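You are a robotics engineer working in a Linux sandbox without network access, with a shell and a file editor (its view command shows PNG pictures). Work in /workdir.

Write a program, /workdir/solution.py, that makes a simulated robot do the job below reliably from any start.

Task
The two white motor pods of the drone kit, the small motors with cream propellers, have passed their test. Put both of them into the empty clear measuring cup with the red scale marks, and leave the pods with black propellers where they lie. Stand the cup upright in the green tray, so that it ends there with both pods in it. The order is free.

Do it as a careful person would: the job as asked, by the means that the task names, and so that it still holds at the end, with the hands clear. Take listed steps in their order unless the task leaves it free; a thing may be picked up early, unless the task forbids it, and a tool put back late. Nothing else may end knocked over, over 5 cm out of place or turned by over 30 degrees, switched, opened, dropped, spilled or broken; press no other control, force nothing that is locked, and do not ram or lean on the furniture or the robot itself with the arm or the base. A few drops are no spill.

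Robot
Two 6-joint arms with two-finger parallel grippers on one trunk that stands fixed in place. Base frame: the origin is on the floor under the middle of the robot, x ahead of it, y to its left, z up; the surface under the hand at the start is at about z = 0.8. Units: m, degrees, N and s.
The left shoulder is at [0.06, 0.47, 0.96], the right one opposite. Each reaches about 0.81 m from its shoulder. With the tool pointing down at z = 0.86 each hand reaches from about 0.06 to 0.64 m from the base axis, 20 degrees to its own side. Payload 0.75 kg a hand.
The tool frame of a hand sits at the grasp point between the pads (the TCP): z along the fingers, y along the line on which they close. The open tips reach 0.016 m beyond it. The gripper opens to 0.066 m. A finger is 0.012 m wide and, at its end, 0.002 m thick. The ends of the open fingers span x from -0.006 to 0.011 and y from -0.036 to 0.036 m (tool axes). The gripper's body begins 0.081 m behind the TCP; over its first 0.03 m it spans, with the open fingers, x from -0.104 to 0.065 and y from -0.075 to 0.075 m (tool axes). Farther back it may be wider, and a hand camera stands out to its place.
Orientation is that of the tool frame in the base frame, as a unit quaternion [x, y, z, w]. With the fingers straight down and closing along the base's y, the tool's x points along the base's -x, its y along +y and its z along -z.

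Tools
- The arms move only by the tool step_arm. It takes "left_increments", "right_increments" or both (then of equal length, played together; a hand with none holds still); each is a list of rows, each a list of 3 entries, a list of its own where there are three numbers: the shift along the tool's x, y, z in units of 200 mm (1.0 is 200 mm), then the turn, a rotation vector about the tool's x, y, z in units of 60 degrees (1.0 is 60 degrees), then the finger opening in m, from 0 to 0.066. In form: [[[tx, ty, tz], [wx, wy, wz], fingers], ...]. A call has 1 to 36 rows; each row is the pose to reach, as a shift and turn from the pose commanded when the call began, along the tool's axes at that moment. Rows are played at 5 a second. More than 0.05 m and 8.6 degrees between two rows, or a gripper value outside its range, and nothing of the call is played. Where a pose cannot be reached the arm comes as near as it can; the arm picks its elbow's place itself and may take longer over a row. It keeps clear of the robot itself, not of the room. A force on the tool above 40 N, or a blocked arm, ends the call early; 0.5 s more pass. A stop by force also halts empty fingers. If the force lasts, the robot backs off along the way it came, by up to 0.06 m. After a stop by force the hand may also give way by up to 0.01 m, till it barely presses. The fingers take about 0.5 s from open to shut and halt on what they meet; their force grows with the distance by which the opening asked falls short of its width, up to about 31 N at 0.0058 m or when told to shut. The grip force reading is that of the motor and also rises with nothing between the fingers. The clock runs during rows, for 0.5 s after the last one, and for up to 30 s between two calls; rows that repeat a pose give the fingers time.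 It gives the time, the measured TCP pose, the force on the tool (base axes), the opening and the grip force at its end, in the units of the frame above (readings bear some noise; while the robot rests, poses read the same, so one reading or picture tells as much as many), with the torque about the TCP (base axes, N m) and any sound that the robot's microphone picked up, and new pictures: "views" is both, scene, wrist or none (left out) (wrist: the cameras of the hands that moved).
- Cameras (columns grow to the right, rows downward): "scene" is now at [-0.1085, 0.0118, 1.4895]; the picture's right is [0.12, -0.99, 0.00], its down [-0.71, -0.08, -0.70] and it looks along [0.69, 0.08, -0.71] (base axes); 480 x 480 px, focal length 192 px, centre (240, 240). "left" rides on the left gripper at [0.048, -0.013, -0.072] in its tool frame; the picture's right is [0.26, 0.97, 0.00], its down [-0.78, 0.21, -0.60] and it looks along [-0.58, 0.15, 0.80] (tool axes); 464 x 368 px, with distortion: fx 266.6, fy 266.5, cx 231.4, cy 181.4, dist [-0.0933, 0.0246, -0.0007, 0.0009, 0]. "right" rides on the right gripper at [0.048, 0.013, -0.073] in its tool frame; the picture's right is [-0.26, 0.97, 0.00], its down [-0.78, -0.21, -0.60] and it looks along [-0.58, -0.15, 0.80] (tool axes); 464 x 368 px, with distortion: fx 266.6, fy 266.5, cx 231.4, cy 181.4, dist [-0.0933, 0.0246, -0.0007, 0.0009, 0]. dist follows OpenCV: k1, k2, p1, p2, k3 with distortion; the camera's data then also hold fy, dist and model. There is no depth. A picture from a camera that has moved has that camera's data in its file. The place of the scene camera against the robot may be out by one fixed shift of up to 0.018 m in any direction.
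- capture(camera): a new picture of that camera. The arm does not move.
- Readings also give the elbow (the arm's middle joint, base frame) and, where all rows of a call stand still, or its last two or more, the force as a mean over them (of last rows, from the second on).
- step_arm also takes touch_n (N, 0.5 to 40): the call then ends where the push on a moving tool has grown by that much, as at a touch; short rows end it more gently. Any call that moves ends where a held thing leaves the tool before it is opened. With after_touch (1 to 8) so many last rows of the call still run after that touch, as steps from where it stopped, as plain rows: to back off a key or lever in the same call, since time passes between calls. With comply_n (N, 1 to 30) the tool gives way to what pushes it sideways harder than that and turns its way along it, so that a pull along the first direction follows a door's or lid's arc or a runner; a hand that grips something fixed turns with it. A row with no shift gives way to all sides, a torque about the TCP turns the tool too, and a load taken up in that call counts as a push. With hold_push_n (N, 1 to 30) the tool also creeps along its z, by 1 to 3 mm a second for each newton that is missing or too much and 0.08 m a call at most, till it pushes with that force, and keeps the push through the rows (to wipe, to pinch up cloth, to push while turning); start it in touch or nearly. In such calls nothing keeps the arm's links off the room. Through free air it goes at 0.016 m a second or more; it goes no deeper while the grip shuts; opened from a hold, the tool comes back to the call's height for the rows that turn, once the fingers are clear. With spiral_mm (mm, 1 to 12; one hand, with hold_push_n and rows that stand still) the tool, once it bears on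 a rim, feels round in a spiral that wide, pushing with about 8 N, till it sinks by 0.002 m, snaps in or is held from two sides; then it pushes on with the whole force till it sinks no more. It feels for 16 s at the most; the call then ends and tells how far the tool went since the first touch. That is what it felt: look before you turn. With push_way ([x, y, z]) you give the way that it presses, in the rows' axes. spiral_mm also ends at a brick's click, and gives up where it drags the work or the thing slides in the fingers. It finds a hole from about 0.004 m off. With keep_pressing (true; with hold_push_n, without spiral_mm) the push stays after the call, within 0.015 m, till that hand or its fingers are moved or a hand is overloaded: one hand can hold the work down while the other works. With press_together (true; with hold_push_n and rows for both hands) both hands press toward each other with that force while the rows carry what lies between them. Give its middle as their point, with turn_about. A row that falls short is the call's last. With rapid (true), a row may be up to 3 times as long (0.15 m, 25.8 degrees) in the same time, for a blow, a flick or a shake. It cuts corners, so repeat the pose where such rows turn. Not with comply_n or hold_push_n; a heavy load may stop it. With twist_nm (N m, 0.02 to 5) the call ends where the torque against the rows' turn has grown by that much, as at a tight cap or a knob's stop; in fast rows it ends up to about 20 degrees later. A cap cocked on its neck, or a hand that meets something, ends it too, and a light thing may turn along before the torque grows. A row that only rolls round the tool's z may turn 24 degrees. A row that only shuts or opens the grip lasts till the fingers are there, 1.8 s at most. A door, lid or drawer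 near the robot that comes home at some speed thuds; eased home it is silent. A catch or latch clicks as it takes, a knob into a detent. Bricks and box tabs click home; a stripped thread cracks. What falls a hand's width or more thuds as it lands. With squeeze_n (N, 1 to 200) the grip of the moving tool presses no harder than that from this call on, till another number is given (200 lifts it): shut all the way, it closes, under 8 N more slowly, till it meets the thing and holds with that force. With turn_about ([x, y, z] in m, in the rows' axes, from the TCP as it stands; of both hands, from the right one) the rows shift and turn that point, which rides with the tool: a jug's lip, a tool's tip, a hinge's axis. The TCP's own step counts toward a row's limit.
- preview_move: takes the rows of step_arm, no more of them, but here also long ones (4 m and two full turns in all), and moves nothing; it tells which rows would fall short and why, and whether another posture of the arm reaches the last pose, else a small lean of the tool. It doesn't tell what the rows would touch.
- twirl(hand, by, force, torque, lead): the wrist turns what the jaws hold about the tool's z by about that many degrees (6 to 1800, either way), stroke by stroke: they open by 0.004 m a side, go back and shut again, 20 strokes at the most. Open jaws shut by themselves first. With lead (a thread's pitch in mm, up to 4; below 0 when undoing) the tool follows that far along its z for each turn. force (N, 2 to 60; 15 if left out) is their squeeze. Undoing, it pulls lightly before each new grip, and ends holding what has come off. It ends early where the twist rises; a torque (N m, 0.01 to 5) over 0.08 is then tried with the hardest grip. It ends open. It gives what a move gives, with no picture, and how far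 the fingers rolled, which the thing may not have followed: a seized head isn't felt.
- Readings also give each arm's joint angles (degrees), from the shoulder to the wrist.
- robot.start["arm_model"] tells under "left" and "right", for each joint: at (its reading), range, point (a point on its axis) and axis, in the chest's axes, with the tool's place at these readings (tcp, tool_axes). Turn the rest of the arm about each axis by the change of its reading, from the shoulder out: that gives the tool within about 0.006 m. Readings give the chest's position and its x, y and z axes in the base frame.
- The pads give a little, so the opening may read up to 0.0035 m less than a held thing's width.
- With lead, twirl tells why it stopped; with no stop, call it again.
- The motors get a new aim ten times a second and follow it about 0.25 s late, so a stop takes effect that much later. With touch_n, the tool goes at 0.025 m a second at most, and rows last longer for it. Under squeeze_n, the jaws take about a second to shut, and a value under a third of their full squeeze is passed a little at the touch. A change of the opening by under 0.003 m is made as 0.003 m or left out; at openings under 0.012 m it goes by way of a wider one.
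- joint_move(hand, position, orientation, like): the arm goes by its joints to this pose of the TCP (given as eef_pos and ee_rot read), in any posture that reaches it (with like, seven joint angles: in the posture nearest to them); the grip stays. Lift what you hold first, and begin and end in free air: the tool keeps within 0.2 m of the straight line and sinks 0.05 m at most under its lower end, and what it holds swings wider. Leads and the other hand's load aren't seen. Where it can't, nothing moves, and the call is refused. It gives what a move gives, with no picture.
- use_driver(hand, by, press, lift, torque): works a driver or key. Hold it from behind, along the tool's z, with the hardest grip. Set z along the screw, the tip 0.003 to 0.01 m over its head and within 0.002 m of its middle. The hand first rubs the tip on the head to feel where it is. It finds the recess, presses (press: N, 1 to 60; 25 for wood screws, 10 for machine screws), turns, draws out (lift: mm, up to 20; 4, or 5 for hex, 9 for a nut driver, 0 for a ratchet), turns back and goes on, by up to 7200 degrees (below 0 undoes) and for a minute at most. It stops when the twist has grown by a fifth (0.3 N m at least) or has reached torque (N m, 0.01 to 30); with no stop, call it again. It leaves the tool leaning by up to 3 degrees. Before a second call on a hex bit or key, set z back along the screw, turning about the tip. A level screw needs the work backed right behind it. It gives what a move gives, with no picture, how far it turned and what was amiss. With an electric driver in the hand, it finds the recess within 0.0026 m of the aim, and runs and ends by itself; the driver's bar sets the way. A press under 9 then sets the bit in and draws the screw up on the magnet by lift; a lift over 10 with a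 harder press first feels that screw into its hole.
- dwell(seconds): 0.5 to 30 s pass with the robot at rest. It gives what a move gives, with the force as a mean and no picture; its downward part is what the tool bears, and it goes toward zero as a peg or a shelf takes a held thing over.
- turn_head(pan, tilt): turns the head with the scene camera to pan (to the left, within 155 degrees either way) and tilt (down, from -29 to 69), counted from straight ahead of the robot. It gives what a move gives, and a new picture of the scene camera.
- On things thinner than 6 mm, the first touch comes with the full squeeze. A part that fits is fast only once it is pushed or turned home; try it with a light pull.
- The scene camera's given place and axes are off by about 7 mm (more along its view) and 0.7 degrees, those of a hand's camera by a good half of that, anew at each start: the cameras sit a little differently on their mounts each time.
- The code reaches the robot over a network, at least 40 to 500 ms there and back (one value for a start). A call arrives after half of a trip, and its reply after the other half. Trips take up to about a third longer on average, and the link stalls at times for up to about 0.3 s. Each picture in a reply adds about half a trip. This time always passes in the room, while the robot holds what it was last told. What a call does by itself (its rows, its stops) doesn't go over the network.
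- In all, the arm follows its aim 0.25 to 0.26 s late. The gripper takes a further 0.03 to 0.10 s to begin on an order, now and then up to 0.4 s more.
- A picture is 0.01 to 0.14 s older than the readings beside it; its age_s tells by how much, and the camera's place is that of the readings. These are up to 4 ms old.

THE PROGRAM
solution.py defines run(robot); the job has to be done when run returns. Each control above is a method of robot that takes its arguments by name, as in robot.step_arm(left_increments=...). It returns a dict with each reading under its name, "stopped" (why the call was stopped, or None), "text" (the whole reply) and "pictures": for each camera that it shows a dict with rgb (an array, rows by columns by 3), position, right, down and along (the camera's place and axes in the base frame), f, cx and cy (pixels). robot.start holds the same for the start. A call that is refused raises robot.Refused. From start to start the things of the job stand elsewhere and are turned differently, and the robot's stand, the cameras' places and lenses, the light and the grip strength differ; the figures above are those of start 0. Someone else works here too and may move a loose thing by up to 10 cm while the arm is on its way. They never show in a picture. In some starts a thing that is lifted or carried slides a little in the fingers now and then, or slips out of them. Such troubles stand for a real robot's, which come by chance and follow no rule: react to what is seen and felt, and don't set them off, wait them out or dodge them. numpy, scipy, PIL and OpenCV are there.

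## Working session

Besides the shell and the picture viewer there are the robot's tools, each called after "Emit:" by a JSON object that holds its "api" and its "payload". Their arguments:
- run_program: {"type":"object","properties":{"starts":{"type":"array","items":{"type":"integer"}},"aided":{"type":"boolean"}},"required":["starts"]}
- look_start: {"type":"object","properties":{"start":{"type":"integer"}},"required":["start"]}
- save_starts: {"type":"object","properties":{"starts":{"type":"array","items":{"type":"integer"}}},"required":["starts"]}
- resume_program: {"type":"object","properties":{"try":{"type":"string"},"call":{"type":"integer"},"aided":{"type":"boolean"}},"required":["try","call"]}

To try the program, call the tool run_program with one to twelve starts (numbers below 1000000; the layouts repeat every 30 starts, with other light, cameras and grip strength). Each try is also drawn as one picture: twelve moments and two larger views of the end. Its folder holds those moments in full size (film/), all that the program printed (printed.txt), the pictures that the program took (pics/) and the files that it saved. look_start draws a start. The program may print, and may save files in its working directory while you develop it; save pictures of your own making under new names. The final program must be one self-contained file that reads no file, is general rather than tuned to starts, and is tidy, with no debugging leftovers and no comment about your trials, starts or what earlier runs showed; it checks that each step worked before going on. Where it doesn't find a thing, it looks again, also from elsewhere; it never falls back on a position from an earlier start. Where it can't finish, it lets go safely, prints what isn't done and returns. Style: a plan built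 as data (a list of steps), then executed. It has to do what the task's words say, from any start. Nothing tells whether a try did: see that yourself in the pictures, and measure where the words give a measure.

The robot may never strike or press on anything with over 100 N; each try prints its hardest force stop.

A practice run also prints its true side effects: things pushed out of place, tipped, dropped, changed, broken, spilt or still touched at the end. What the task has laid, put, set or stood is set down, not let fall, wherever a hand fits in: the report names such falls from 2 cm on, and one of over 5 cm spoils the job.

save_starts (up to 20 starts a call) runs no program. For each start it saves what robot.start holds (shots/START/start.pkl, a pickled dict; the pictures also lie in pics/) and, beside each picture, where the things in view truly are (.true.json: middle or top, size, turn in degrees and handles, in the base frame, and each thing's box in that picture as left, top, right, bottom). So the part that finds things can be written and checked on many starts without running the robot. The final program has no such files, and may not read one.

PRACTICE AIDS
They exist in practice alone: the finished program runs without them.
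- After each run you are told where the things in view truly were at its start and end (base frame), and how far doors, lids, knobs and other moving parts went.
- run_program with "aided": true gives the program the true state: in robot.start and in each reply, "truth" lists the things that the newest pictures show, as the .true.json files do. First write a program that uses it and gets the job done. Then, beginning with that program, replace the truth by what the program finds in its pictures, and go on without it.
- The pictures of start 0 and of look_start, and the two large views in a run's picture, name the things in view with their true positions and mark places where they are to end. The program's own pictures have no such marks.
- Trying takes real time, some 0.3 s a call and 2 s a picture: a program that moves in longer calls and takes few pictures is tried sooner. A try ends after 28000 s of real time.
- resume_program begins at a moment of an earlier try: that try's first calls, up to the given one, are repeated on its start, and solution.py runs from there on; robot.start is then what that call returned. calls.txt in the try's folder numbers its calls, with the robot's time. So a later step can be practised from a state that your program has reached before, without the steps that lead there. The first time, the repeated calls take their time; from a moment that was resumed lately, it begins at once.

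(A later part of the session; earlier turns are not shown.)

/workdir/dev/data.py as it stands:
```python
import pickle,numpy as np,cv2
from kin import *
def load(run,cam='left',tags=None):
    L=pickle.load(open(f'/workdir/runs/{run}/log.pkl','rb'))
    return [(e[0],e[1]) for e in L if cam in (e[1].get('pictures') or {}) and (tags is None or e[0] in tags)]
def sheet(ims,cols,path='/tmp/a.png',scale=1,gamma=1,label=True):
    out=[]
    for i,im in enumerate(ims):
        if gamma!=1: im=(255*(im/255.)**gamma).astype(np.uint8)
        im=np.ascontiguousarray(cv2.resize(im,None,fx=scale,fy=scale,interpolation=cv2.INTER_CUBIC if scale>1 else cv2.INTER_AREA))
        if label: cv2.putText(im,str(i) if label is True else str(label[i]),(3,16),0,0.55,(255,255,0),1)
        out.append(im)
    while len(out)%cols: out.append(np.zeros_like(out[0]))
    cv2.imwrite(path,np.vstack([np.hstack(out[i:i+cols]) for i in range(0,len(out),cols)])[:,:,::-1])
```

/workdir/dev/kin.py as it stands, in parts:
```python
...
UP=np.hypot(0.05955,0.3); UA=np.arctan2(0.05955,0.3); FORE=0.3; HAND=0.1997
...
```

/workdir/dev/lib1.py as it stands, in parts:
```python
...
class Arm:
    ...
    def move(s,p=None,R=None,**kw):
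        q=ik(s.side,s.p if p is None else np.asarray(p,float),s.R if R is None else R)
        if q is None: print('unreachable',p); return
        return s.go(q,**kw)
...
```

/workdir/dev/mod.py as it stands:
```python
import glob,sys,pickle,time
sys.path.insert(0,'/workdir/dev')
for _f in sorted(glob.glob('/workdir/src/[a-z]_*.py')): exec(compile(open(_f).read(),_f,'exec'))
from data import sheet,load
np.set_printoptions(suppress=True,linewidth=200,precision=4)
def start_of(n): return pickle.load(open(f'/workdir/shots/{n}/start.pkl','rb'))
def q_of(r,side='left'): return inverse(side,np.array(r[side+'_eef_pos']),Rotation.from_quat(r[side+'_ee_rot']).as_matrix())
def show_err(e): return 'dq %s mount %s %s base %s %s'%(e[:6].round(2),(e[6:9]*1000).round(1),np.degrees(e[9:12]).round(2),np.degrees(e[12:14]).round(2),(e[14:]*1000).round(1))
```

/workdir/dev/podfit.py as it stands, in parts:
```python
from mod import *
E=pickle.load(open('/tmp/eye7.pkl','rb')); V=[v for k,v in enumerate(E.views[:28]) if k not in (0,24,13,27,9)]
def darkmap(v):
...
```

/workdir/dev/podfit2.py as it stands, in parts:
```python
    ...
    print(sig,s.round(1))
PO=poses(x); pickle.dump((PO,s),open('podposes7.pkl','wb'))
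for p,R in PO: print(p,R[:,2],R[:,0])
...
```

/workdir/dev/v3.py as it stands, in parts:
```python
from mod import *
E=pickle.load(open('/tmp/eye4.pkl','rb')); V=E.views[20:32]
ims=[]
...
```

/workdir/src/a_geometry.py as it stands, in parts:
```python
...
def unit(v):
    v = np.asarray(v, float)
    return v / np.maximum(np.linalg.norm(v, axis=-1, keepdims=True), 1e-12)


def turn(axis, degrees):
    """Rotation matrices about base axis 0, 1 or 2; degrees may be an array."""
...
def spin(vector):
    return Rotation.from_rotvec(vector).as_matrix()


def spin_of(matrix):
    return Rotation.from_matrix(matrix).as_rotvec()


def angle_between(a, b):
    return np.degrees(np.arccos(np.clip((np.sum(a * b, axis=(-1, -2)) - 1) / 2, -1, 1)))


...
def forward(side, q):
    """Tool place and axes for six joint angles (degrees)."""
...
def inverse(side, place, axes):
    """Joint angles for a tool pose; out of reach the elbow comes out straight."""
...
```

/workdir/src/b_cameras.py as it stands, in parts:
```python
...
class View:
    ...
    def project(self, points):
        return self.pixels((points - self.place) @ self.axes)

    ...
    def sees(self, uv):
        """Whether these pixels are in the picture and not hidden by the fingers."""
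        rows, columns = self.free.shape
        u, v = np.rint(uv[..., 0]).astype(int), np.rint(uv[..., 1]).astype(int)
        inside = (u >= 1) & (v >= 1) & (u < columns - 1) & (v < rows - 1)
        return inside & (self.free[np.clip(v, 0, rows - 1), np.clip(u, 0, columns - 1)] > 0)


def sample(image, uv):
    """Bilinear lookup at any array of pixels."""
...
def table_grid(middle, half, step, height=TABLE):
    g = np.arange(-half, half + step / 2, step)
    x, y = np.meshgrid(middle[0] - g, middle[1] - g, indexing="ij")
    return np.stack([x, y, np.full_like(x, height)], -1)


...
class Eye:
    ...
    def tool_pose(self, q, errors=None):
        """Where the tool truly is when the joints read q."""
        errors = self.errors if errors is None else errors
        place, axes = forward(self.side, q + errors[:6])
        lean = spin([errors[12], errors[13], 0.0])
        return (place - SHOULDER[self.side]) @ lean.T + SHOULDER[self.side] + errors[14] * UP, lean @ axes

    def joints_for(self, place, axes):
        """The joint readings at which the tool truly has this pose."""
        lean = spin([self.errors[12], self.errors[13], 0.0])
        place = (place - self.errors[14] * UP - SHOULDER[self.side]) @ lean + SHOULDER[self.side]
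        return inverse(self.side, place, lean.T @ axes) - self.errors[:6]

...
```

View /tmp/a.png

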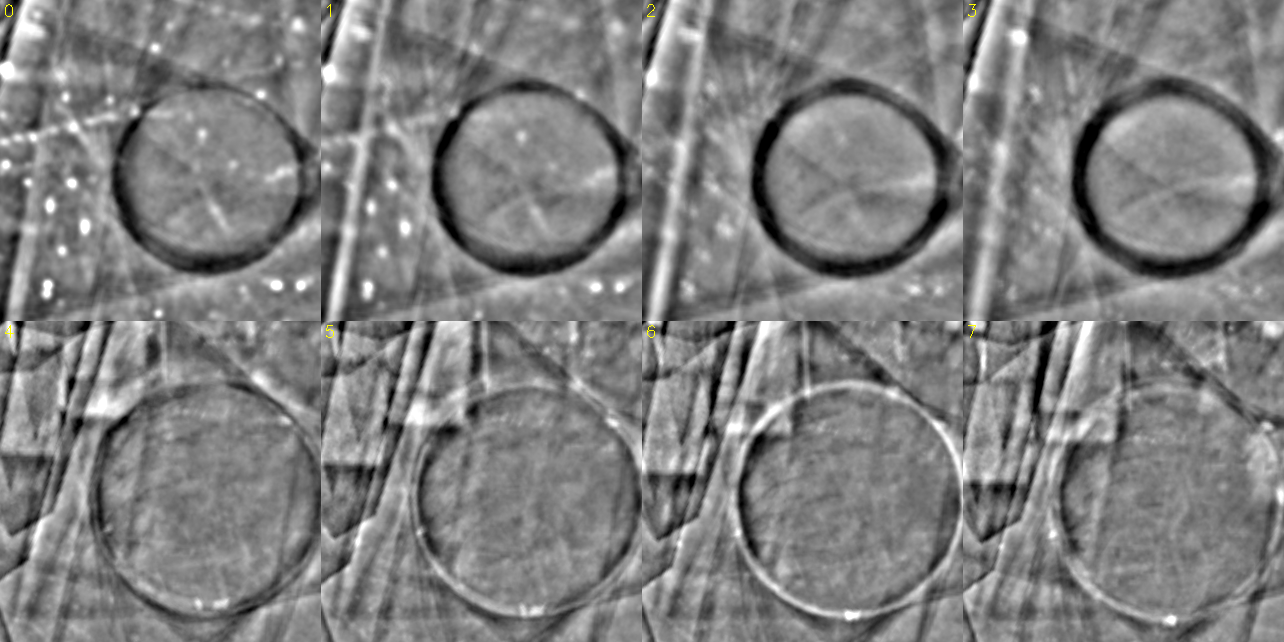

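```bash
cd /workdir/dev; cat kin.py | head -40; cat > p1.py <<'E'
from mod import *
L=pickle.load(open('../runs/006_start7/log.pkl','rb'))
prev=None
for tag,r,side,qc in L[:76]:
    q=q_of(r); 
    j=int(tag[1]) if tag[0]=='j' and tag[1].isdigit() else None
    if j in (1,2,4) or j is None: print(tag.ljust(9),round(r['t'],1),(q-L[0][3]).round(2),(q-qc).round(2),r['left_ft_force'])
E
python p1.py
```

```text
import numpy as np
from scipy.spatial.transform import Rotation as Rot
SH={'left':np.array([0.06,0.47,0.96]),'right':np.array([0.06,-0.47,0.96])}
SG={'left':-1.0,'right':1.0}
UP=np.hypot(0.05955,0.3); UA=np.arctan2(0.05955,0.3); FORE=0.3; HAND=0.1997
def Rz(a):
    c,s=np.cos(a),np.sin(a); return np.array([[c,-s,0],[s,c,0],[0,0,1]])
def Ry(a):
    c,s=np.cos(a),np.sin(a); return np.array([[c,0,s],[0,1,0],[-s,0,c]])
def fk(side,q):
    q=np.radians(q); s=SG[side]
    R=Rz(s*q[0])@Ry(q[1]); p=SH[side]+R@[0.05955,0,0.3]
    R=R@Ry(q[2]); p=p+R@[0,0,FORE]
    R=R@Rz(s*q[3])@Ry(q[4])@Rz(s*q[5]); return p+R@[0,0,HAND],R
def ik(side,p,R):
    s=SG[side]; w=p-R[:,2]*HAND-SH[side]
    a=np.arctan2(w[1],w[0]); r=np.hypot(w[0],w[1]); d=np.hypot(r,w[2])
    c=(d*d-UP*UP-FORE*FORE)/(2*UP*FORE)
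    if abs(c)>1: return None
    e=np.arccos(c); q2=np.arctan2(r,w[2])-np.arctan2(FORE*np.sin(e),UP+FORE*np.cos(e))-UA; q3=e+UA
    M=(Rz(a)@Ry(q2+q3)).T@R
    q5=np.arccos(np.clip(M[2,2],-1,1)); q4=np.arctan2(M[1,2],M[0,2]); q6=np.arctan2(M[2,1],-M[2,0])
    return np.degrees([s*a,q2,q3,s*q4,q5,s*q6])
def six(j): return np.array(j)[[0,1,3,4,5,6]]
jm        1.9 [0.13 0.38 0.9  0.06 0.4  0.28] [0.13 0.38 0.9  0.06 0.4  0.28] [-17.6, 7.5, 0.2]
j1 0.99   15.0 [-0.06  1.46 -0.02  0.01  0.51  0.  ] [-0.06  0.47 -0.02  0.01  0.51  0.  ] [-5.6, 3.3, 3.9]
j1 2.01   16.0 [-0.04  2.46 -0.02 -0.08  0.52  0.16] [-0.04  0.45 -0.02 -0.08  0.52  0.16] [-3.6, 2.2, 4.7]
j1 3.00   17.0 [-0.03  3.58 -0.11 -0.05  0.58  0.09] [-0.03  0.58 -0.11 -0.05  0.58  0.09] [-4.5, 2.1, 3.4]
j1 2.01   18.0 [ 0.04  3.61 -0.13  0.06  0.54  0.09] [ 0.04  1.6  -0.13  0.06  0.54  0.09] [-11.4, 5.7, -3.5]
j1 0.99   19.0 [ 0.08  3.61 -0.17 -0.15  0.61  0.26] [ 0.08  2.62 -0.17 -0.15  0.61  0.26] [0.9, 0.3, -3.5]
j1 0.00   19.9 [ 0.07  2.87 -0.08 -0.04  0.38  0.13] [ 0.07  2.87 -0.08 -0.04  0.38  0.13] [17.8, -8.5, -3.1]
j1 -0.99  20.9 [ 0.06  2.12 -0.01  0.01  0.2   0.16] [ 0.06  3.11 -0.01  0.01  0.2   0.16] [5.8, -3.6, -6.5]
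j1 -2.01  21.9 [ 0.09  0.97 -0.1  -0.19  0.49  0.37] [ 0.09  2.98 -0.1  -0.19  0.49  0.37] [8.2, -3.8, -6.5]
j1 -3.00  22.9 [0.04 0.01 0.   0.1  0.32 0.06] [0.04 3.01 0.   0.1  0.32 0.06] [9.5, -5.0, -5.6]
j1 -2.01  23.9 [ 0.09 -0.1  -0.06 -0.15  0.41  0.26] [ 0.09  1.91 -0.06 -0.15  0.41  0.26] [7.0, -3.4, -0.7]
j1 -0.99  24.9 [ 0.06 -0.11 -0.06 -0.16  0.32  0.24] [ 0.06  0.88 -0.06 -0.16  0.32  0.24] [-5.1, 2.4, 0.5]
j1 0.00   25.9 [ 0.01  0.6  -0.11 -0.06  0.26  0.04] [ 0.01  0.6  -0.11 -0.06  0.26  0.04] [-7.4, 2.6, 1.2]
j2 0.99   26.9 [-0.04  0.55  0.64  0.01  0.05 -0.14] [-0.04  0.55 -0.35  0.01  0.05 -0.14] [2.5, -2.6, 4.3]
j2 2.01   27.9 [-0.19  0.65  1.6   0.41  0.3  -0.58] [-0.19  0.65 -0.41  0.41  0.3  -0.58] [5.1, -2.6, 5.2]
j2 3.00   28.9 [-0.19  0.67  2.89  0.37  0.09 -0.47] [-0.19  0.67 -0.11  0.37  0.09 -0.47] [3.0, -1.3, 3.3]
j2 2.01   29.9 [-0.17  0.69  2.96  0.02 -0.05 -0.36] [-0.17  0.69  0.95  0.02 -0.05 -0.36] [-13.9, 7.9, -1.6]
j2 0.99   30.8 [-0.16  0.64  2.24  0.14  0.05 -0.35] [-0.16  0.64  1.25  0.14  0.05 -0.35] [-13.8, 7.2, -1.9]
j2 0.00   31.8 [-0.16  0.75  0.97  0.29  0.11 -0.38] [-0.16  0.75  0.97  0.29  0.11 -0.38] [-15.4, 7.7, -2.3]
j2 -0.99  32.8 [-0.11  0.65 -0.18  0.11  0.27 -0.3 ] [-0.11  0.65  0.81  0.11  0.27 -0.3 ] [-14.9, 8.8, -1.9]
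j2 -2.01  33.8 [-0.09  0.67 -0.9   0.01  0.14 -0.28] [-0.09  0.67  1.11  0.01  0.14 -0.28] [-10.7, 5.7, -1.1]
j2 -3.00  34.8 [-0.04  0.77 -1.82 -0.04  0.08 -0.02] [-0.04  0.77  1.18 -0.04  0.08 -0.02] [-12.5, 7.0, -1.2]
j2 -2.01  35.8 [-0.03  0.8  -1.9  -0.05  0.14  0.01] [-0.03  0.8   0.11 -0.05  0.14  0.01] [6.2, -1.2, 5.0]
j2 -0.99  36.8 [-0.07  0.75 -1.09  0.05 -0.03 -0.19] [-0.07  0.75 -0.1   0.05 -0.03 -0.19] [6.4, -2.6, 4.2]
j2 0.00   37.8 [-0.07  0.76 -0.22  0.18 -0.06 -0.33] [-0.07  0.76 -0.22  0.18 -0.06 -0.33] [6.6, -2.7, 3.9]
j4 0.66   50.6 [ 0.01  0.85  0.38 -0.15  0.37  0.15] [ 0.01  0.85  0.38 -0.15 -0.29  0.15] [0.0, -0.2, 0.7]
j4 1.34   51.6 [ 0.    0.9   0.31 -0.38  1.32  0.23] [ 0.    0.9   0.31 -0.38 -0.02  0.23] [-7.8, 5.8, -0.6]
j4 2.00   52.6 [-0.01  0.91  0.3  -0.31  1.67  0.33] [-0.01  0.91  0.3  -0.31 -0.33  0.33] [-0.7, 0.0, 0.1]
j4 1.34   53.6 [ 0.01  0.92  0.26 -0.35  1.55  0.35] [ 0.01  0.92  0.26 -0.35  0.21  0.35] [1.3, 0.3, 2.8]
j4 0.66   54.6 [-0.01  0.94  0.24 -0.22  1.52  0.37] [-0.01  0.94  0.24 -0.22  0.86  0.37] [-8.8, 3.8, -0.2]
j4 0.00   55.6 [-0.03  0.92  0.3  -0.05  0.63  0.07] [-0.03  0.92  0.3  -0.05  0.63  0.07] [-5.5, 3.1, 0.8]
j4 -0.66  56.6 [ 0.01  0.94  0.23 -0.22 -0.17  0.27] [ 0.01  0.94  0.23 -0.22  0.49  0.27] [-3.4, 2.2, 1.3]
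j4 -1.34  57.6 [ 0.01  0.9   0.33 -0.26 -0.96  0.25] [ 0.01  0.9   0.33 -0.26  0.38  0.25] [-3.9, 2.4, 1.8]
j4 -2.00  58.5 [ 0.    0.89  0.35 -0.26 -1.56  0.21] [ 0.    0.89  0.35 -0.26  0.44  0.21] [-6.9, 3.8, 0.9]
j4 -1.34  59.5 [ 0.    0.89  0.35 -0.26 -1.56  0.21] [ 0.    0.89  0.35 -0.26 -0.22  0.21] [-4.4, 3.0, 0.2]
j4 -0.66  60.5 [-0.01  0.95  0.26 -0.01 -1.21  0.19] [-0.01  0.95  0.26 -0.01 -0.55  0.19] [3.6, -2.5, 0.8]
j4 0.00   61.5 [ 0.03  0.94  0.28 -0.27  0.26  0.35] [ 0.03  0.94  0.28 -0.27  0.26  0.35] [-16.7, 6.9, -2.5]
dwell     79.2 [ 0.04  1.06  0.1  -0.24  0.1   0.09] [ 0.04  1.06  0.1  -0.24  0.1   0.09] [-7.8, 4.0, -0.5]
rnd       82.3 [  5.54 -27.09  29.58  -0.19  27.9  -61.89] [-0.11  1.98  0.07  0.1  -0.51  0.27] [14.2, -7.5, -2.0]
rnd       84.5 [ -6.57 -18.77   9.19  -0.32  22.05 -86.39] [ 0.19  0.34  1.16 -0.02 -0.05  0.13] [-10.7, 3.4, -2.5]
```

```bash
cd /workdir/dev; cat > p2.py <<'E'
from mod import *
rows=[]
for run in ('006_start7','007_start7','007_start4','008_start7'):
    L=pickle.load(open(f'../runs/{run}/log.pkl','rb')); prev={}
    for e in L:
        if len(e)<4 or e[2] is None: continue
        tag,r,side,qc=e
        if r.get('stopped'): continue
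        if side in prev: rows.append((run,side,qc,q_of(r,side)-qc,qc-prev[side]))
        prev[side]=qc
Q=np.array([r[2] for r in rows]); O=np.array([r[3] for r in rows]); D=np.array([r[4] for r in rows]); RUN=np.array([r[0]+r[1] for r in rows])
def loads(q):
    p,R=forward('left',q); a=np.radians(q)
    out=np.stack([np.cos(-a[:,0]),np.sin(-a[:,0]),0*a[:,0]],1)
    t=(R[:,:,2]*out).sum(1); f=np.sin(a[:,1]+a[:,2]); u=np.sin(a[:,1]+0.196)
    ax5=(turn(2,-q[:,0])@turn(1,q[:,1]+q[:,2])@turn(2,-q[:,3]))[:,:,1]; ax4=(turn(2,-q[:,0])@turn(1,q[:,1]+q[:,2]))[:,:,2]
    tq=np.cross(R[:,:,2],-UP)
    return u,f,t,(tq*ax5).sum(1),-(tq*ax4).sum(1)
u,f,t,t5,t4=loads(Q); one=np.ones(len(Q))
F={0:[one],1:[one,u,f,t],2:[one,f,t],3:[one,t4],4:[one,t5],5:[one]}
for j in range(6):
    for s in (1,-1):
        m=(s*D[:,j]>(3.5 if j==1 else 2))&(np.abs(O[:,j])<5); X=np.array(F[j]).T[m]; c=np.linalg.lstsq(X,O[m,j],rcond=None)[0]; r=O[m,j]-X@c
        print(j,s,m.sum(),c.round(2),'rms',r.std().round(2),{k:(round(r[RUN[m]==k].mean(),2),int((RUN[m]==k).sum())) for k in sorted(set(RUN[m]))})
E
python p2.py | sed 's/np.float64//g; s/np.str_//g'
```

```text
0 1 47 [-0.17] rms 0.16 {('006_start7left'): ((-0.04), 16), ('007_start4left'): ((-0.0), 13), ('007_start7left'): ((0.04), 16), ('008_start7left'): ((-0.0), 2)}
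0 -1 49 [0.17] rms 0.16 {('006_start7left'): ((0.02), 16), ('007_start4left'): ((0.03), 14), ('007_start7left'): ((-0.02), 18), ('008_start7right'): ((-0.49), 1)}
1 1 56 [-1.14  0.37  1.2   0.12] rms 0.26 {('006_start7left'): ((0.04), 15), ('007_start4left'): ((-0.0), 18), ('007_start7left'): ((-0.02), 22), ('008_start7left'): ((-0.2), 1)}
1 -1 58 [-0.15  1.51  1.8   0.23] rms 0.17 {('006_start7left'): ((-0.02), 17), ('007_start4left'): ((0.03), 17), ('007_start4right'): ((0.21), 1), ('007_start7left'): ((-0.03), 20), ('007_start7right'): ((0.26), 1), ('008_start7right'): ((0.01), 2)}
2 1 64 [-0.18  0.06  0.15] rms 0.32 {('006_start7left'): ((-0.07), 18), ('007_start4left'): ((0.11), 18), ('007_start4right'): ((-0.09), 1), ('007_start7left'): ((0.02), 24), ('007_start7right'): ((-0.56), 1), ('008_start7left'): ((-0.46), 1), ('008_start7right'): ((-0.2), 1)}
2 -1 65 [ 3.04 -2.28  0.03] rms 0.6 {('006_start7left'): ((0.03), 16), ('007_start4left'): ((-0.04), 21), ('007_start7left'): ((-0.0), 27), ('008_start7left'): ((0.45), 1)}
3 1 25 [-0.22  1.14] rms 0.24 {('007_start4left'): ((-0.02), 10), ('007_start7left'): ((0.01), 15)}
3 -1 26 [0.11 0.76] rms 0.26 {('007_start4left'): ((0.06), 9), ('007_start4right'): ((-0.05), 1), ('007_start7left'): ((-0.01), 14), ('007_start7right'): ((-0.36), 1), ('008_start7right'): ((0.1), 1)}
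4 1 59 [-0.29  0.26] rms 0.36 {('006_start7left'): ((0.04), 17), ('007_start4left'): ((0.06), 22), ('007_start7left'): ((-0.09), 19), ('008_start7right'): ((-0.21), 1)}
4 -1 65 [0.26 0.17] rms 0.26 {('006_start7left'): ((-0.02), 17), ('007_start4left'): ((-0.02), 16), ('007_start4right'): ((-0.02), 1), ('007_start7left'): ((-0.01), 26), ('007_start7right'): ((0.63), 1), ('008_start7left'): ((-0.01), 3), ('008_start7right'): ((0.23), 1)}
5 1 57 [-0.29] rms 0.32 {('006_start7left'): ((-0.07), 18), ('007_start4left'): ((-0.01), 15), ('007_start7left'): ((0.06), 21), ('008_start7left'): ((0.11), 2), ('008_start7right'): ((-0.22), 1)}
5 -1 87 [0.25] rms 0.26 {('006_start7left'): ((-0.02), 19), ('007_start4left'): ((0.07), 25), ('007_start4right'): ((0.16), 1), ('007_start7left'): ((-0.09), 26), ('007_start7right'): ((0.42), 1), ('008_start7left'): ((-0.02), 14), ('008_start7right'): ((0.76), 1)}
```

```bash
cd /workdir/dev; cat > v4.py <<'E'
from mod import *
import matplotlib; matplotlib.use('Agg'); import matplotlib.pyplot as plt
def curves(v,c,d):
    # d: offsets in pixels along the normal
    out={}
    to=np.arctan2(*(v.place[:2]-c)[::-1]); dist=np.linalg.norm(v.place[:2]-c)
    def ring(r,z,a): return np.stack([c[0]+r*np.cos(a),c[1]+r*np.sin(a),z+0*a],-1)
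    def prof(P,Q):
        a,b=v.project(P),v.project(Q); t=unit(b-a); n=np.c_[t[:,1],-t[:,0]]
        mid=v.project(np.r_[c,P[:,2].mean()]); n*=np.sign(((a-mid)*n).sum(1))[:,None]
        return a[:,None]+n[:,None]*d[None,:,None]
    a=to+np.radians(np.linspace(-70,70,30)); out['rim near']=prof(ring(.0287,.88,a),ring(.0287,.88,a+.01))
    a=to+np.radians(np.linspace(110,250,30)); out['rim far']=prof(ring(.0287,.88,a),ring(.0287,.88,a+.01))
    a=to+np.radians(np.linspace(-60,60,30)); out['base near']=prof(ring(.0235,.8,a),ring(.0235,.8,a+.01))
    a=to+np.radians(np.linspace(120,240,30)); out['base far']=prof(ring(.0225,.803,a),ring(.0225,.803,a+.01))
    k=(.029-.0238)/.08; rc=.0238+k*(v.place[2]-.8)
    if rc<dist*0.9:
        b=np.arccos(rc/dist); z=np.linspace(.808,.87,15); P=np.r_[ring(.0238+k*(z-.8),z,to+b+0*z),ring(.0238+k*(z-.8),z,to-b+0*z)]
        z=z+.001; Q=np.r_[ring(.0238+k*(z-.8),z,to+b+0*z),ring(.0238+k*(z-.8),z,to-b+0*z)]
        out['side']=prof(P,Q)
    return out
d=np.arange(-8,8.1,.5)
fig,ax=plt.subplots(3,5,figsize=(17,10))
E=pickle.load(open('/tmp/eye4.pkl','rb')); V=E.views[20:32]; c=np.array([0.4065,0.0985])
for v in V:
    L=np.log(v.rgb.astype(np.float32)+10)
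    for i,(name,uv) in enumerate(curves(v,c,d).items()):
        p=np.median(sample(L,uv)-sample(L,uv).mean(1,keepdims=True),0)
        for ch in range(3): ax[ch,i].plot(d,p[:,ch]); ax[ch,i].set_title(name+' RGB'[ch+1]); ax[ch,i].grid(True)
plt.tight_layout(); plt.savefig('/tmp/a.png',dpi=80)
E
python v4.py
```

```text
Traceback (most recent call last):
  File "/workdir/dev/v4.py", line 2, in <module>
    import matplotlib; matplotlib.use('Agg'); import matplotlib.pyplot as plt
    ^^^^^^^^^^^^^^^^^
ModuleNotFoundError: No module named 'matplotlib'
```

View /tmp/a.png

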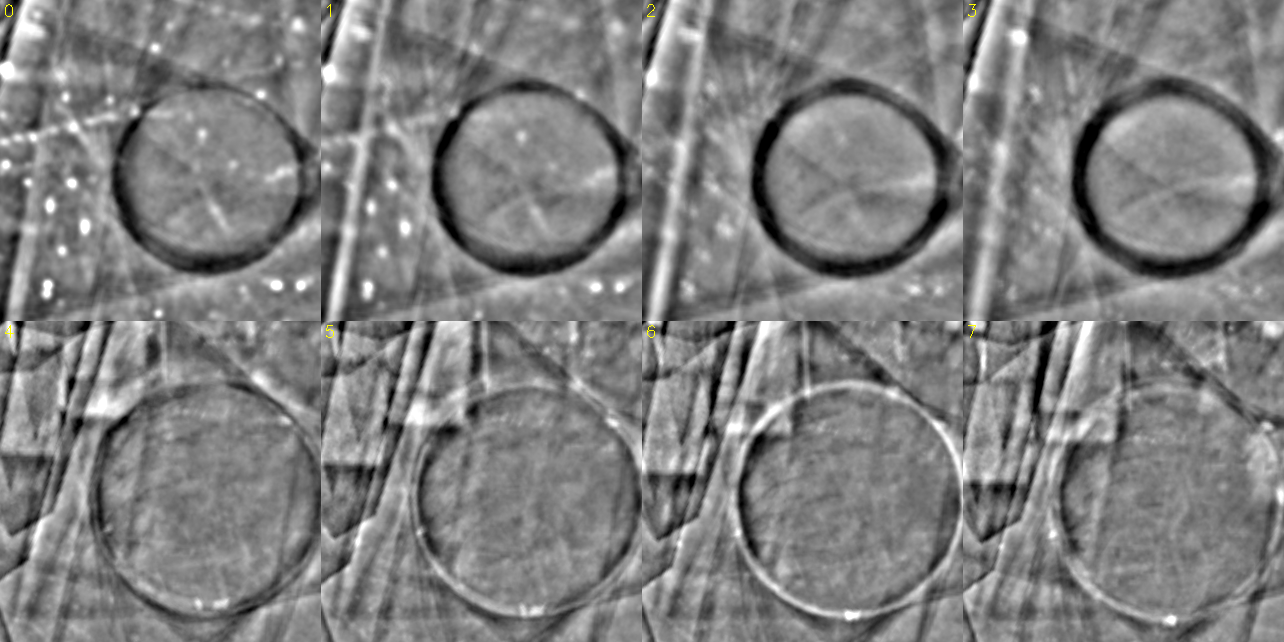

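```bash
cd /workdir/dev; cat >> data.py <<'E'
def plot(curves,x,ylim,size=(300,260),title=''):
    im=np.full((size[1],size[0],3),255,np.uint8); rng=np.random.default_rng(1)
    X=lambda v:(np.asarray(v,float)-x[0])/(x[-1]-x[0])*(size[0]-1); Y=lambda v:(ylim[1]-np.asarray(v,float))/(ylim[1]-ylim[0])*(size[1]-1)
    cv2.line(im,(int(X(0)),0),(int(X(0)),size[1]),(170,)*3); cv2.line(im,(0,int(Y(0))),(size[0],int(Y(0))),(170,)*3)
    for c in curves: cv2.polylines(im,[np.c_[X(x),Y(c)].astype(np.int32)],False,[int(t) for t in rng.integers(0,220,3)],1,cv2.LINE_AA)
    cv2.putText(im,title,(4,14),0,.45,(0,0,0),1); cv2.rectangle(im,(0,0),(size[0]-1,size[1]-1),(0,0,0)); return im
E
sed -i 's/from data import sheet,load/from data import sheet,load,plot/' mod.py
python - <<'E'
s=open('v4.py').read()
s=s.replace("import matplotlib; matplotlib.use('Agg'); import matplotlib.pyplot as plt\n","").replace("fig,ax=plt.subplots(3,5,figsize=(17,10))","C={}")
s=s[:s.index("        for ch in range(3)")]+"""        C.setdefault(name,[]).append(p)
sheet([plot([p[:,ch] for p in C[n]],d,(-.2,.2),title=n+' '+'RGB'[ch]) for ch in range(3) for n in C],5,label=False)
"""
open('v4.py','w').write(s)
E
python v4.py
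```

```text
(no output)
```

View /tmp/a.png

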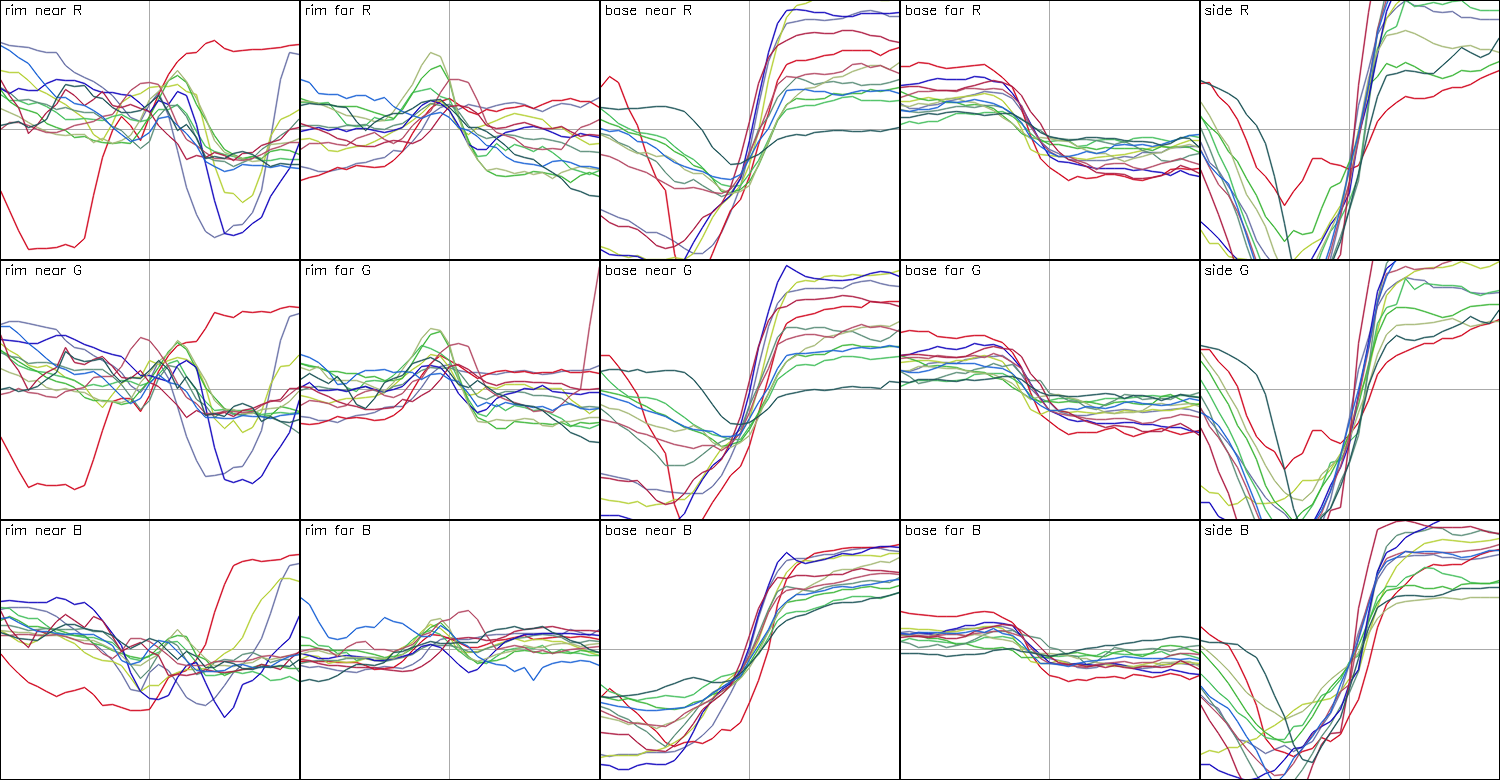

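```bash
cd /workdir; python - <<'E'
import pickle
L=pickle.load(open('runs/007_start7/log.pkl','rb')); r=L[5][1]
print({k:v for k,v in r.items() if k not in('pictures','text')}); print(r['text'][:900])
E
cat > src/c_arms.py <<'E'


# ---------------------------------------------------------------- arms

def joint_play(q):
    """How far each soft joint rests from its aim after moving up (first row) or down (second row)."""
    upper, fore = np.sin(np.radians([q[1] + 11.2, q[1] + q[2]]))
    return np.array([[-0.17, -1.1 + 0.4 * upper + 1.25 * fore, -0.15, -0.2, -0.25, -0.29],
                     [0.17, -0.1 + 1.55 * upper + 1.85 * fore, 1.0, 0.15, 0.3, 0.25]])


def between(start, end, shares):
    """Poses on the straight way from one pose to another."""
    shares = np.asarray(shares, float)[:, None]
    return start[0] + shares * (end[0] - start[0]), spin(shares * spin_of(end[1] @ start[1].T)) @ start[1]


class Arm:
    """One arm with its gripper and camera; poses are true poses as far as the camera has learned them."""

    def __init__(self, robot, side):
        self.robot, self.side, self.eye = robot, side, Eye(side, robot.start)
        self.take(robot.start)
        self.aim, self.opening = None, self.width
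        self.way, self.learned = np.zeros(6, int), np.zeros((2, 6))

    def take(self, reply):
        axes = Rotation.from_quat(reply[self.side + "_ee_rot"]).as_matrix()
        self.q = inverse(self.side, np.array(reply[self.side + "_eef_pos"]), axes)
        self.width, self.squeeze = reply[self.side + "_grip_width"], reply[self.side + "_finger_force"]
        self.stopped = reply.get("stopped")

    @property
    def pose(self):
        return self.eye.tool_pose(self.q)

    def anchor(self):
        """Command the present posture outright, so that later rows start from a known aim."""
        aim = self.q - joint_play(self.q).mean(0)
        place, axes = forward(self.side, aim)
        self.take(self.robot.joint_move(hand=self.side, position=place.tolist(), like=np.insert(aim, 2, 0).tolist(),
                                        orientation=Rotation.from_matrix(axes).as_quat().tolist()))
        self.aim = aim

    def send(self, aims, **options):
        """Play joint aims as rows of step_arm; False if a call was stopped."""
        dense = [self.aim]
        for aim in aims:
            a, b = forward(self.side, dense[-1]), forward(self.side, aim)
            parts = int(max(np.linalg.norm(b[0] - a[0]) / 0.04, angle_between(a[1], b[1]) / 7.0)) + 1
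            dense.extend(np.linspace(dense[-1], aim, parts + 1)[1:])
        for first in range(0, len(dense) - 1, 22):
            places, axes = forward(self.side, np.array(dense[first:first + 23]))
            shifts = (places[1:] - places[0]) @ axes[0] / 0.2
            turns = np.degrees(spin_of(axes[0].T @ axes[1:])) / 60
            rows = [[s.tolist(), t.tolist(), float(self.opening)] for s, t in zip(shifts, turns)]
            self.take(self.robot.step_arm(**{self.side + "_increments": rows}, **options))
            self.aim = dense[first + len(rows)]
            if self.stopped:
                self.aim = self.q
                return False
        return True

    def follow(self, path, free=True, **options):
        """Move through joint readings, aiming past the play of each joint."""
        if self.aim is None:
            self.anchor()
        aims, at, aim, moved = [], self.q, self.aim, np.zeros(6, bool)
        for q in path:
            moves = np.abs(q - at) > 0.05
            self.way = np.where(moves, q < at, self.way).astype(int)
            past = (joint_play(q) + self.learned)[self.way, np.arange(6)]
            if not aims:
                aims.append(np.where(moves, at - past, aim))
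            at, aim, moved = np.where(moves, q, at), np.where(moves, q - past, aim), moved | moves
            aims.append(aim)
        if not self.send(aims + [aim] * 2, **options):
            return False
        if free:
            self.learned[self.way, np.arange(6)] += np.where(moved, 0.8 * (self.q - at), 0.0)
            self.learned = np.clip(self.learned, -0.7, 0.7)
        return True

    def swing(self, q, step=0.035):
        """Go to these joint readings, all joints in step."""
        places, _ = forward(self.side, np.linspace(self.q, q, 9))
        length = np.linalg.norm(np.diff(places, axis=0), axis=1).sum()
        rows = int(max(length / step, np.abs(q - self.q).max() / (170 * step))) + 1
        return self.follow(np.linspace(self.q, q, rows + 1)[1:])

    def slide(self, pose, step=0.01, free=True, **options):
        """Go to a pose in a straight line."""
        here = self.pose
        rows = int(max(np.linalg.norm(pose[0] - here[0]) / step, angle_between(pose[1], here[1]) / (300 * step))) + 1
        return self.follow(self.eye.joints_for(*between(here, pose, np.arange(1, rows + 1) / rows)), free, **options)

    def settle(self, pose, within=0.0008, tries=4):
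        """Take out what the soft joints have left of a move."""
        for _ in range(tries):
            here = self.pose
            if np.linalg.norm(pose[0] - here[0]) < within and angle_between(pose[1], here[1]) < 1.0:
                break
            self.slide(pose)

    def grip(self, opening, rows=4, **options):
        self.opening = float(np.clip(opening, 0.0, WIDE_OPEN))
        if self.aim is None:
            self.anchor()
        return self.send([self.aim] * rows, **options)

    def look(self, learn=True):
        picture = self.robot.capture(camera=self.side)["pictures"][self.side]
        return self.eye.add(picture, self.width, learn=learn)
E
cat > src/d_cup.py <<'E'


# ---------------------------------------------------------------- the cup

CUP_HEIGHT, CUP_FOOT, CUP_RIM, CUP_WALL = 0.08, 0.0238, 0.029, 0.001


def cup_radius(height):
    return CUP_FOOT + (CUP_RIM - CUP_FOOT) * height / CUP_HEIGHT


def cup_edges(view, spots, floor, reach, count):
    """For cups at these spots: how well the darker inside of their sides and near foot shows, and how much is in view."""
    if not hasattr(view, "light"):
        view.light = cv2.GaussianBlur(np.log(view.rgb.astype(np.float32).mean(-1) + 10), (0, 0), 0.7)
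    to_camera = view.place[:2] - spots
    apart = np.linalg.norm(to_camera, axis=1)[:, None]
    graze = np.arccos(np.minimum(cup_radius(view.place[2] - floor) / np.maximum(apart, 1e-6), 1.0))
    side, foot = np.linspace(0.006, 0.07, count), np.linspace(-0.85, 0.85, count)
    height = np.r_[side, side, 0 * foot]
    angle = np.arctan2(to_camera[:, 1:], to_camera[:, :1]) + graze * np.r_[np.ones(count), -np.ones(count), foot]
    margin = np.maximum(reach, 1.3 * np.hypot(apart, view.place[2] - floor - 0.04) / view.focal[0])
    ends = []
    for radius in (cup_radius(height) + margin, cup_radius(height) - margin):
        ends.append(view.project(np.stack([spots[:, :1] + radius * np.cos(angle), spots[:, 1:] + radius * np.sin(angle),
                                           floor + height + 0 * angle], -1)))
    seen = view.sees(ends[0]) & view.sees(ends[1]) & (graze > 0.7)
    step = np.tanh((sample(view.light, ends[0]) - sample(view.light, ends[1])) / 0.15)
    return (step * seen).mean(1), seen.mean(1)


def cup_score(views, spots, floor, reach, count):
    edges, seen = np.sum([cup_edges(view, spots, floor, reach, count) for view in views], 0)
    return edges / (seen + 0.5)


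def locate_cup(views, near, half, floor=TABLE):
    """The best place for the cup within a square, and how well it fits there."""
    spots = table_grid(near, half, 0.003)[..., :2].reshape(-1, 2)
    spot = spots[np.argmax(cup_score(views, spots, floor, 0.002, 6))]
    for step in (0.001, 0.0003):
        spots = table_grid(spot, 3 * step, step)[..., :2].reshape(-1, 2)
        score = cup_score(views, spots, floor, 0.0, 20)
        weight = np.maximum(score - score.max() + 0.03, 0)
        spot = weight @ spots / weight.sum()
    return np.r_[spot, floor], float(score.max())
E
cd dev; cat > t2.py <<'E'
from mod import *
for n,r in ((4,(20,32)),(7,(28,40))):
    E=pickle.load(open(f'/tmp/eye{n}.pkl','rb')); V=E.views[r[0]:r[1]]
    t=time.time(); print(n,locate_cup(V,[0.4,0.1],0.3),time.time()-t)
    for i in range(0,12,2): print('   ',locate_cup(V[i:i+2],[0.4,0.1],0.3))
E
python t2.py
```

```text
{'stopped': None, 't': 7.0, 'left_eef_pos': [0.5188, 0.1697, 0.8962], 'left_ee_rot': [0.266, 0.964, 0.003, -0.009], 'left_ft_force': [-23.3, 13.8, -2.5], 'left_moment': [0.04, -0.12, 0.05], 'left_grip_width': 0.0661, 'left_finger_force': 0.1, 'left_joint angles': [33.2, 45.0, 0.0, 51.6, 0.0, 84.6, 2.4], 'left_elbow': [0.2729, 0.3311, 1.1299], 'right_eef_pos': [0.2878, -0.0405, 1.0658], 'right_ee_rot': [0.0, 1.0, -0.007, -0.003], 'right_ft_force': [-6.5, -11.3, -6.5], 'right_moment': [0.23, -0.18, -0.02], 'right_grip_width': 0.0661, 'right_finger_force': 0.0, 'right_joint angles': [62.1, 29.2, 0.0, 46.7, 0.0, 105.0, 62.0], 'right_elbow': [0.1529, -0.2949, 1.193], "left joints allow a turn about the tool's z of": [170.0, -170.0], 'chest position': [-0.0, -0.0001, 0.9599], 'chest axes': [[1.0, 0.0, 0.0], [0.0, 1.0, 0.0], [0.0, 0.0, 1.0]], 'head pan, tilt': [3.4, 56.3], 'truth': [{'name':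 'white clockwise motor pod', 'centre': [0.654, 0.169, 0.82], 'size': [0.041, 0.048, 0.046], 'yaw': 2.0, 'tilt': 95, 'foot_top_z': [0.79, 0.85]}, {'name': 'measuring cup', 'centre': [0.353, 0.25, 0.84], 'size': [0.06, 0.058, 0.08], 'yaw': 4.0, 'tilt': 0, 'foot_top_z': [0.8, 0.88]}, {'name': 'white clockwise motor pod', 'centre': [0.578, 0.102, 0.816], 'size': [0.041, 0.059, 0.046], 'yaw': -63.0, 'tilt': 64, 'foot_top_z': [0.776, 0.856]}, {'name': 'green pass tray', 'top': [0.356, -0.114, 0.803], 'size': [0.11, 0.075], 'yaw': 18.0}, {'name': 'USB plug', 'centre': [0.518, 0.124, 0.803], 'size': [0.014, 0.029, 0.005], 'yaw': -124.0, 'tilt': 0, 'foot_top_z': [0.8, 0.806]}, {'name': 'zip bag', 'centre': [0.508, 0.118, 0.803], 'corners': [[0.556, 0.144, 0.805], [0.462, 0.15, 0.804], [0.458, 0.092, 0.805], [0.552, 0.086, 0.802]], 'top_z': 0.807, 'own_corners': [[0.462, 0.15, 0.804], [0.458, 0.092, 0.805], [0.552, 0.086, 0.802], [0.556, 0.144, 0.805]], 'lies_open': 1.0}, {'name': 'charging lead', 'centre': [0.507, 0.12, 0.801], 'corners': [[0.536, 0.122, 0.802], [0.504, 0.142, 0.802], [0.478, 0.113, 0.801], [0.514, 0.095, 0.802]], 'top_z': 0.802}, {'name': 'propeller', 'centre': [0.586, 0.123, 0.821], 'moves': 'turns', 'axis': [0.77, 0.47, 0.43], 'pivot': [0.586, 0.123, 0.821], 'now': 0.0, 'shut_open': [0.0, 360.0]}, {'name': 'black anticlockwise motor pod', 'centre': [0.589, 0.166, 0.821], 'size': [0.043, 0.042, 0.046], 'yaw': 87.0, 'tilt': 91, 'foot_top_z': [0.797, 0.844]}, {'name': 'arm card', 'centre': [0.497, 0.234, 0.804], 'size': [0.088, 0.002, 0.03], 'yaw': 177.0, 'tilt': 90, 'foot_top_z': [0.803, 0.805]}, {'name': 'micro plug', 'centre': [0.478, 0.106, 0.802], 'size': [0.015, 0.007, 0.003], 'yaw': -93.0, 'tilt': 0, 'foot_top_z': [0.8, 0.804]}, {'name': 'propeller', 'centre':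 [0.601, 0.184, 0.806], 'moves': 'turns', 'axis': [0.95, 0.32, -0.02], 'pivot': [0.601, 0.184, 0.806], 'now': 1.3, 'shut_open': [0.0, 360.0]}, {'name': 'guide cover', 'centre': [0.56, 0.24, 0.803], 'handles': [[0.563, 0.185, 0.803]], 'moves': 'turns', 'axis': [-1.0, -0.06, 0.0], 'pivot': [0.557, 0.296, 0.803], 'now': -0.0, 'shut_open': [0.0, 178.0]}, {'name': 'build guide', 'centre': [0.56, 0.24, 0.802], 'size': [0.112, 0.15, 0.003], 'yaw': -86.0, 'tilt': 0, 'foot_top_z': [0.8, 0.803]}, {'name': 'parts list', 'centre': [0.565, 0.239, 0.8], 'corners': [[0.644, 0.19, 0.8], [0.636, 0.298, 0.8], [0.487, 0.287, 0.8], [0.494, 0.18, 0.8]], 'top_z': 0.8, 'own_corners': [[0.487, 0.287, 0.8], [0.494, 0.18, 0.8], [0.644, 0.19, 0.8], [0.636, 0.298, 0.8]], 'lies_open': 1.0}, {'name': 'arm card', 'centre': [0.591, 0.231, 0.806], 'size': [0.088, 0.002, 0.03], 'yaw': 180.0, 'tilt': 90, 'foot_top_z': [0.805, 0.807]}]}
t: 7.0
left_eef_pos: [0.5188, 0.1697, 0.8962]
left_ee_rot: [0.266, 0.964, 0.003, -0.009]
left_ft_force: [-23.3, 13.8, -2.5]
left_moment: [0.04, -0.12, 0.05]
left_grip_width: 0.0661
left_finger_force: 0.1
left_joint angles: [33.2, 45.0, 0.0, 51.6, 0.0, 84.6, 2.4]
left_elbow: [0.2729, 0.3311, 1.1299]
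right_eef_pos: [0.2878, -0.0405, 1.0658]
right_ee_rot: [0.0, 1.0, -0.007, -0.003]
right_ft_force: [-6.5, -11.3, -6.5]
right_moment: [0.23, -0.18, -0.02]
right_grip_width: 0.0661
right_finger_force: 0.0
right_joint angles: [62.1, 29.2, 0.0, 46.7, 0.0, 105.0, 62.0]
right_elbow: [0.1529, -0.2949, 1.193]
left joints allow a turn about the tool's z of: [170.0, -170.0]
chest position: [-0.0, -0.0001, 0.9599]
chest axes: [[1.0, 0.0, 0.0], [0.0, 1.0, 0.0], [0.0, 0.0, 1.0]]
head pan, tilt: [3.4, 56.3]
4 (array([0.4062, 0.0992, 0.8   ]), 0.76129832993383) 1.5870254039764404
    (array([0.4061, 0.0992, 0.8   ]), 0.6528166055679321)
    (array([0.406 , 0.0993, 0.8   ]), 0.63455171585083)
    (array([0.4064, 0.0992, 0.8   ]), 0.6190035343170166)
    (array([0.4066, 0.0991, 0.8   ]), 0.6333950757980347)
    (array([0.4063, 0.0989, 0.8   ]), 0.7014397859573365)
    (array([0.406 , 0.0994, 0.8   ]), 0.5948917627334595)
7 (array([0.3095, 0.3073, 0.8   ]), 0.6100592865077266) 1.4719626903533936
    (array([0.3569, 0.2511, 0.8   ]), 0.5985436836878458)
    (array([0.3099, 0.3071, 0.8   ]), 0.5990084012349447)
    (array([0.3095, 0.3073, 0.8   ]), 0.6283648490905762)
    (array([0.3098, 0.3077, 0.8   ]), 0.5735993817929299)
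    (array([0.3096, 0.3071, 0.8   ]), 0.6256308215005056)
    (array([0.3094, 0.3072, 0.8   ]), 0.6298597491517358)
```

```bash
cd /workdir/dev; cat podfit.py | head -30; cat > v5.py <<'E'
from mod import *
E=pickle.load(open('/tmp/eye7.pkl','rb')); V=[v for k,v in enumerate(E.views[:28]) if k not in (0,24,13,27,9)]
PO,s=pickle.load(open(sys.argv[1] if len(sys.argv)>1 else 'podposes7.pkl','rb')); print(s.round(1))
rows=[]
for p,R in PO:
    ims=[]
    # best views, resampled on the plane through the axis that faces the view
    a,b=np.meshgrid(np.arange(8,-48,-.2),np.arange(-14,14,.2),indexing='ij')
    L=[]
    for v in V:
        d=R.T@(v.place-p); dist=np.linalg.norm(d); d/=dist
        if abs(d[2])<0.55 and v.sees(v.project(p)) and v.sees(v.project(p-0.04*R[:,2])): L.append((np.degrees(np.arctan2(d[1],d[0])),dist,v))
    L.sort(key=lambda t:t[0]); L=[L[i] for i in np.linspace(0,len(L)-1,10).astype(int)]
    for az,dist,v in L:
        side=np.array([-np.sin(np.radians(az)),np.cos(np.radians(az)),0])
        P=(a[...,None]*np.array([0,0,1.])+b[...,None]*side)/1000@R.T+p
        im=cv2.remap(v.rgb,v.project(P).astype(np.float32),None,cv2.INTER_CUBIC); im=(255*(im/255.)**.7).astype(np.uint8)
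        im[::5,70]=(255,0,0); im[40::50,::5]=(0,255,0); cv2.putText(im,str(int(az)),(2,12),0,.45,(255,255,0)); ims.append(im)
    rows.append(np.hstack(ims))
cv2.imwrite('/tmp/a.png',np.vstack(rows)[:,:,::-1])
E
python v5.py
```

```text
from mod import *
E=pickle.load(open('/tmp/eye7.pkl','rb')); V=[v for k,v in enumerate(E.views[:28]) if k not in (0,24,13,27,9)]
def darkmap(v):
    g=v.rgb.astype(np.float32); L=np.log(g[...,2]*0.6+g[...,1]*0.4+8)
    bg=cv2.morphologyEx(cv2.GaussianBlur(L,(0,0),1),cv2.MORPH_CLOSE,np.ones((15,15)))
    return np.clip(bg-L,0,0.8)
DM=[darkmap(v) for v in V]
g=[np.arange(0.545,0.685,0.0007),np.arange(0.08,0.21,0.0007),np.arange(0.8,0.852,0.0007)]
P=np.stack(np.meshgrid(*g,indexing='ij'),-1).astype(np.float32)
S=np.zeros(P.shape[:3]); N=S.copy()
for v,d in zip(V,DM):
    uv=v.project(P); ok=v.sees(uv); S+=ok*np.minimum(sample(d,uv),0.55); N+=ok
S/=np.maximum(N,8)
pickle.dump((g,S),open('/tmp/vox.pkl','wb'))
f=lambda a: cv2.resize(np.clip((a-0.2)/0.35*255,0,255).astype(np.uint8),None,fx=4,fy=4)
top=f(S.max(2))[::-1,::-1]; side=f(S.max(0).T)[::-1,::-1]; side2=f(S.max(1))[::-1]
im=np.zeros((top.shape[0]+side.shape[0],top.shape[1]+side2.shape[1]),np.uint8); im[:top.shape[0],:top.shape[1]]=top; im[top.shape[0]:,:top.shape[1]]=side; im[:top.shape[0],top.shape[1]:]=side2
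cv2.imwrite('/tmp/a.png',im)
[ 32.8   2.6  57.8  27.8  -0.1   4.2 -19.6   7.3   8.9 -17.2  25.8  14.5 -18.2   2.3]
```

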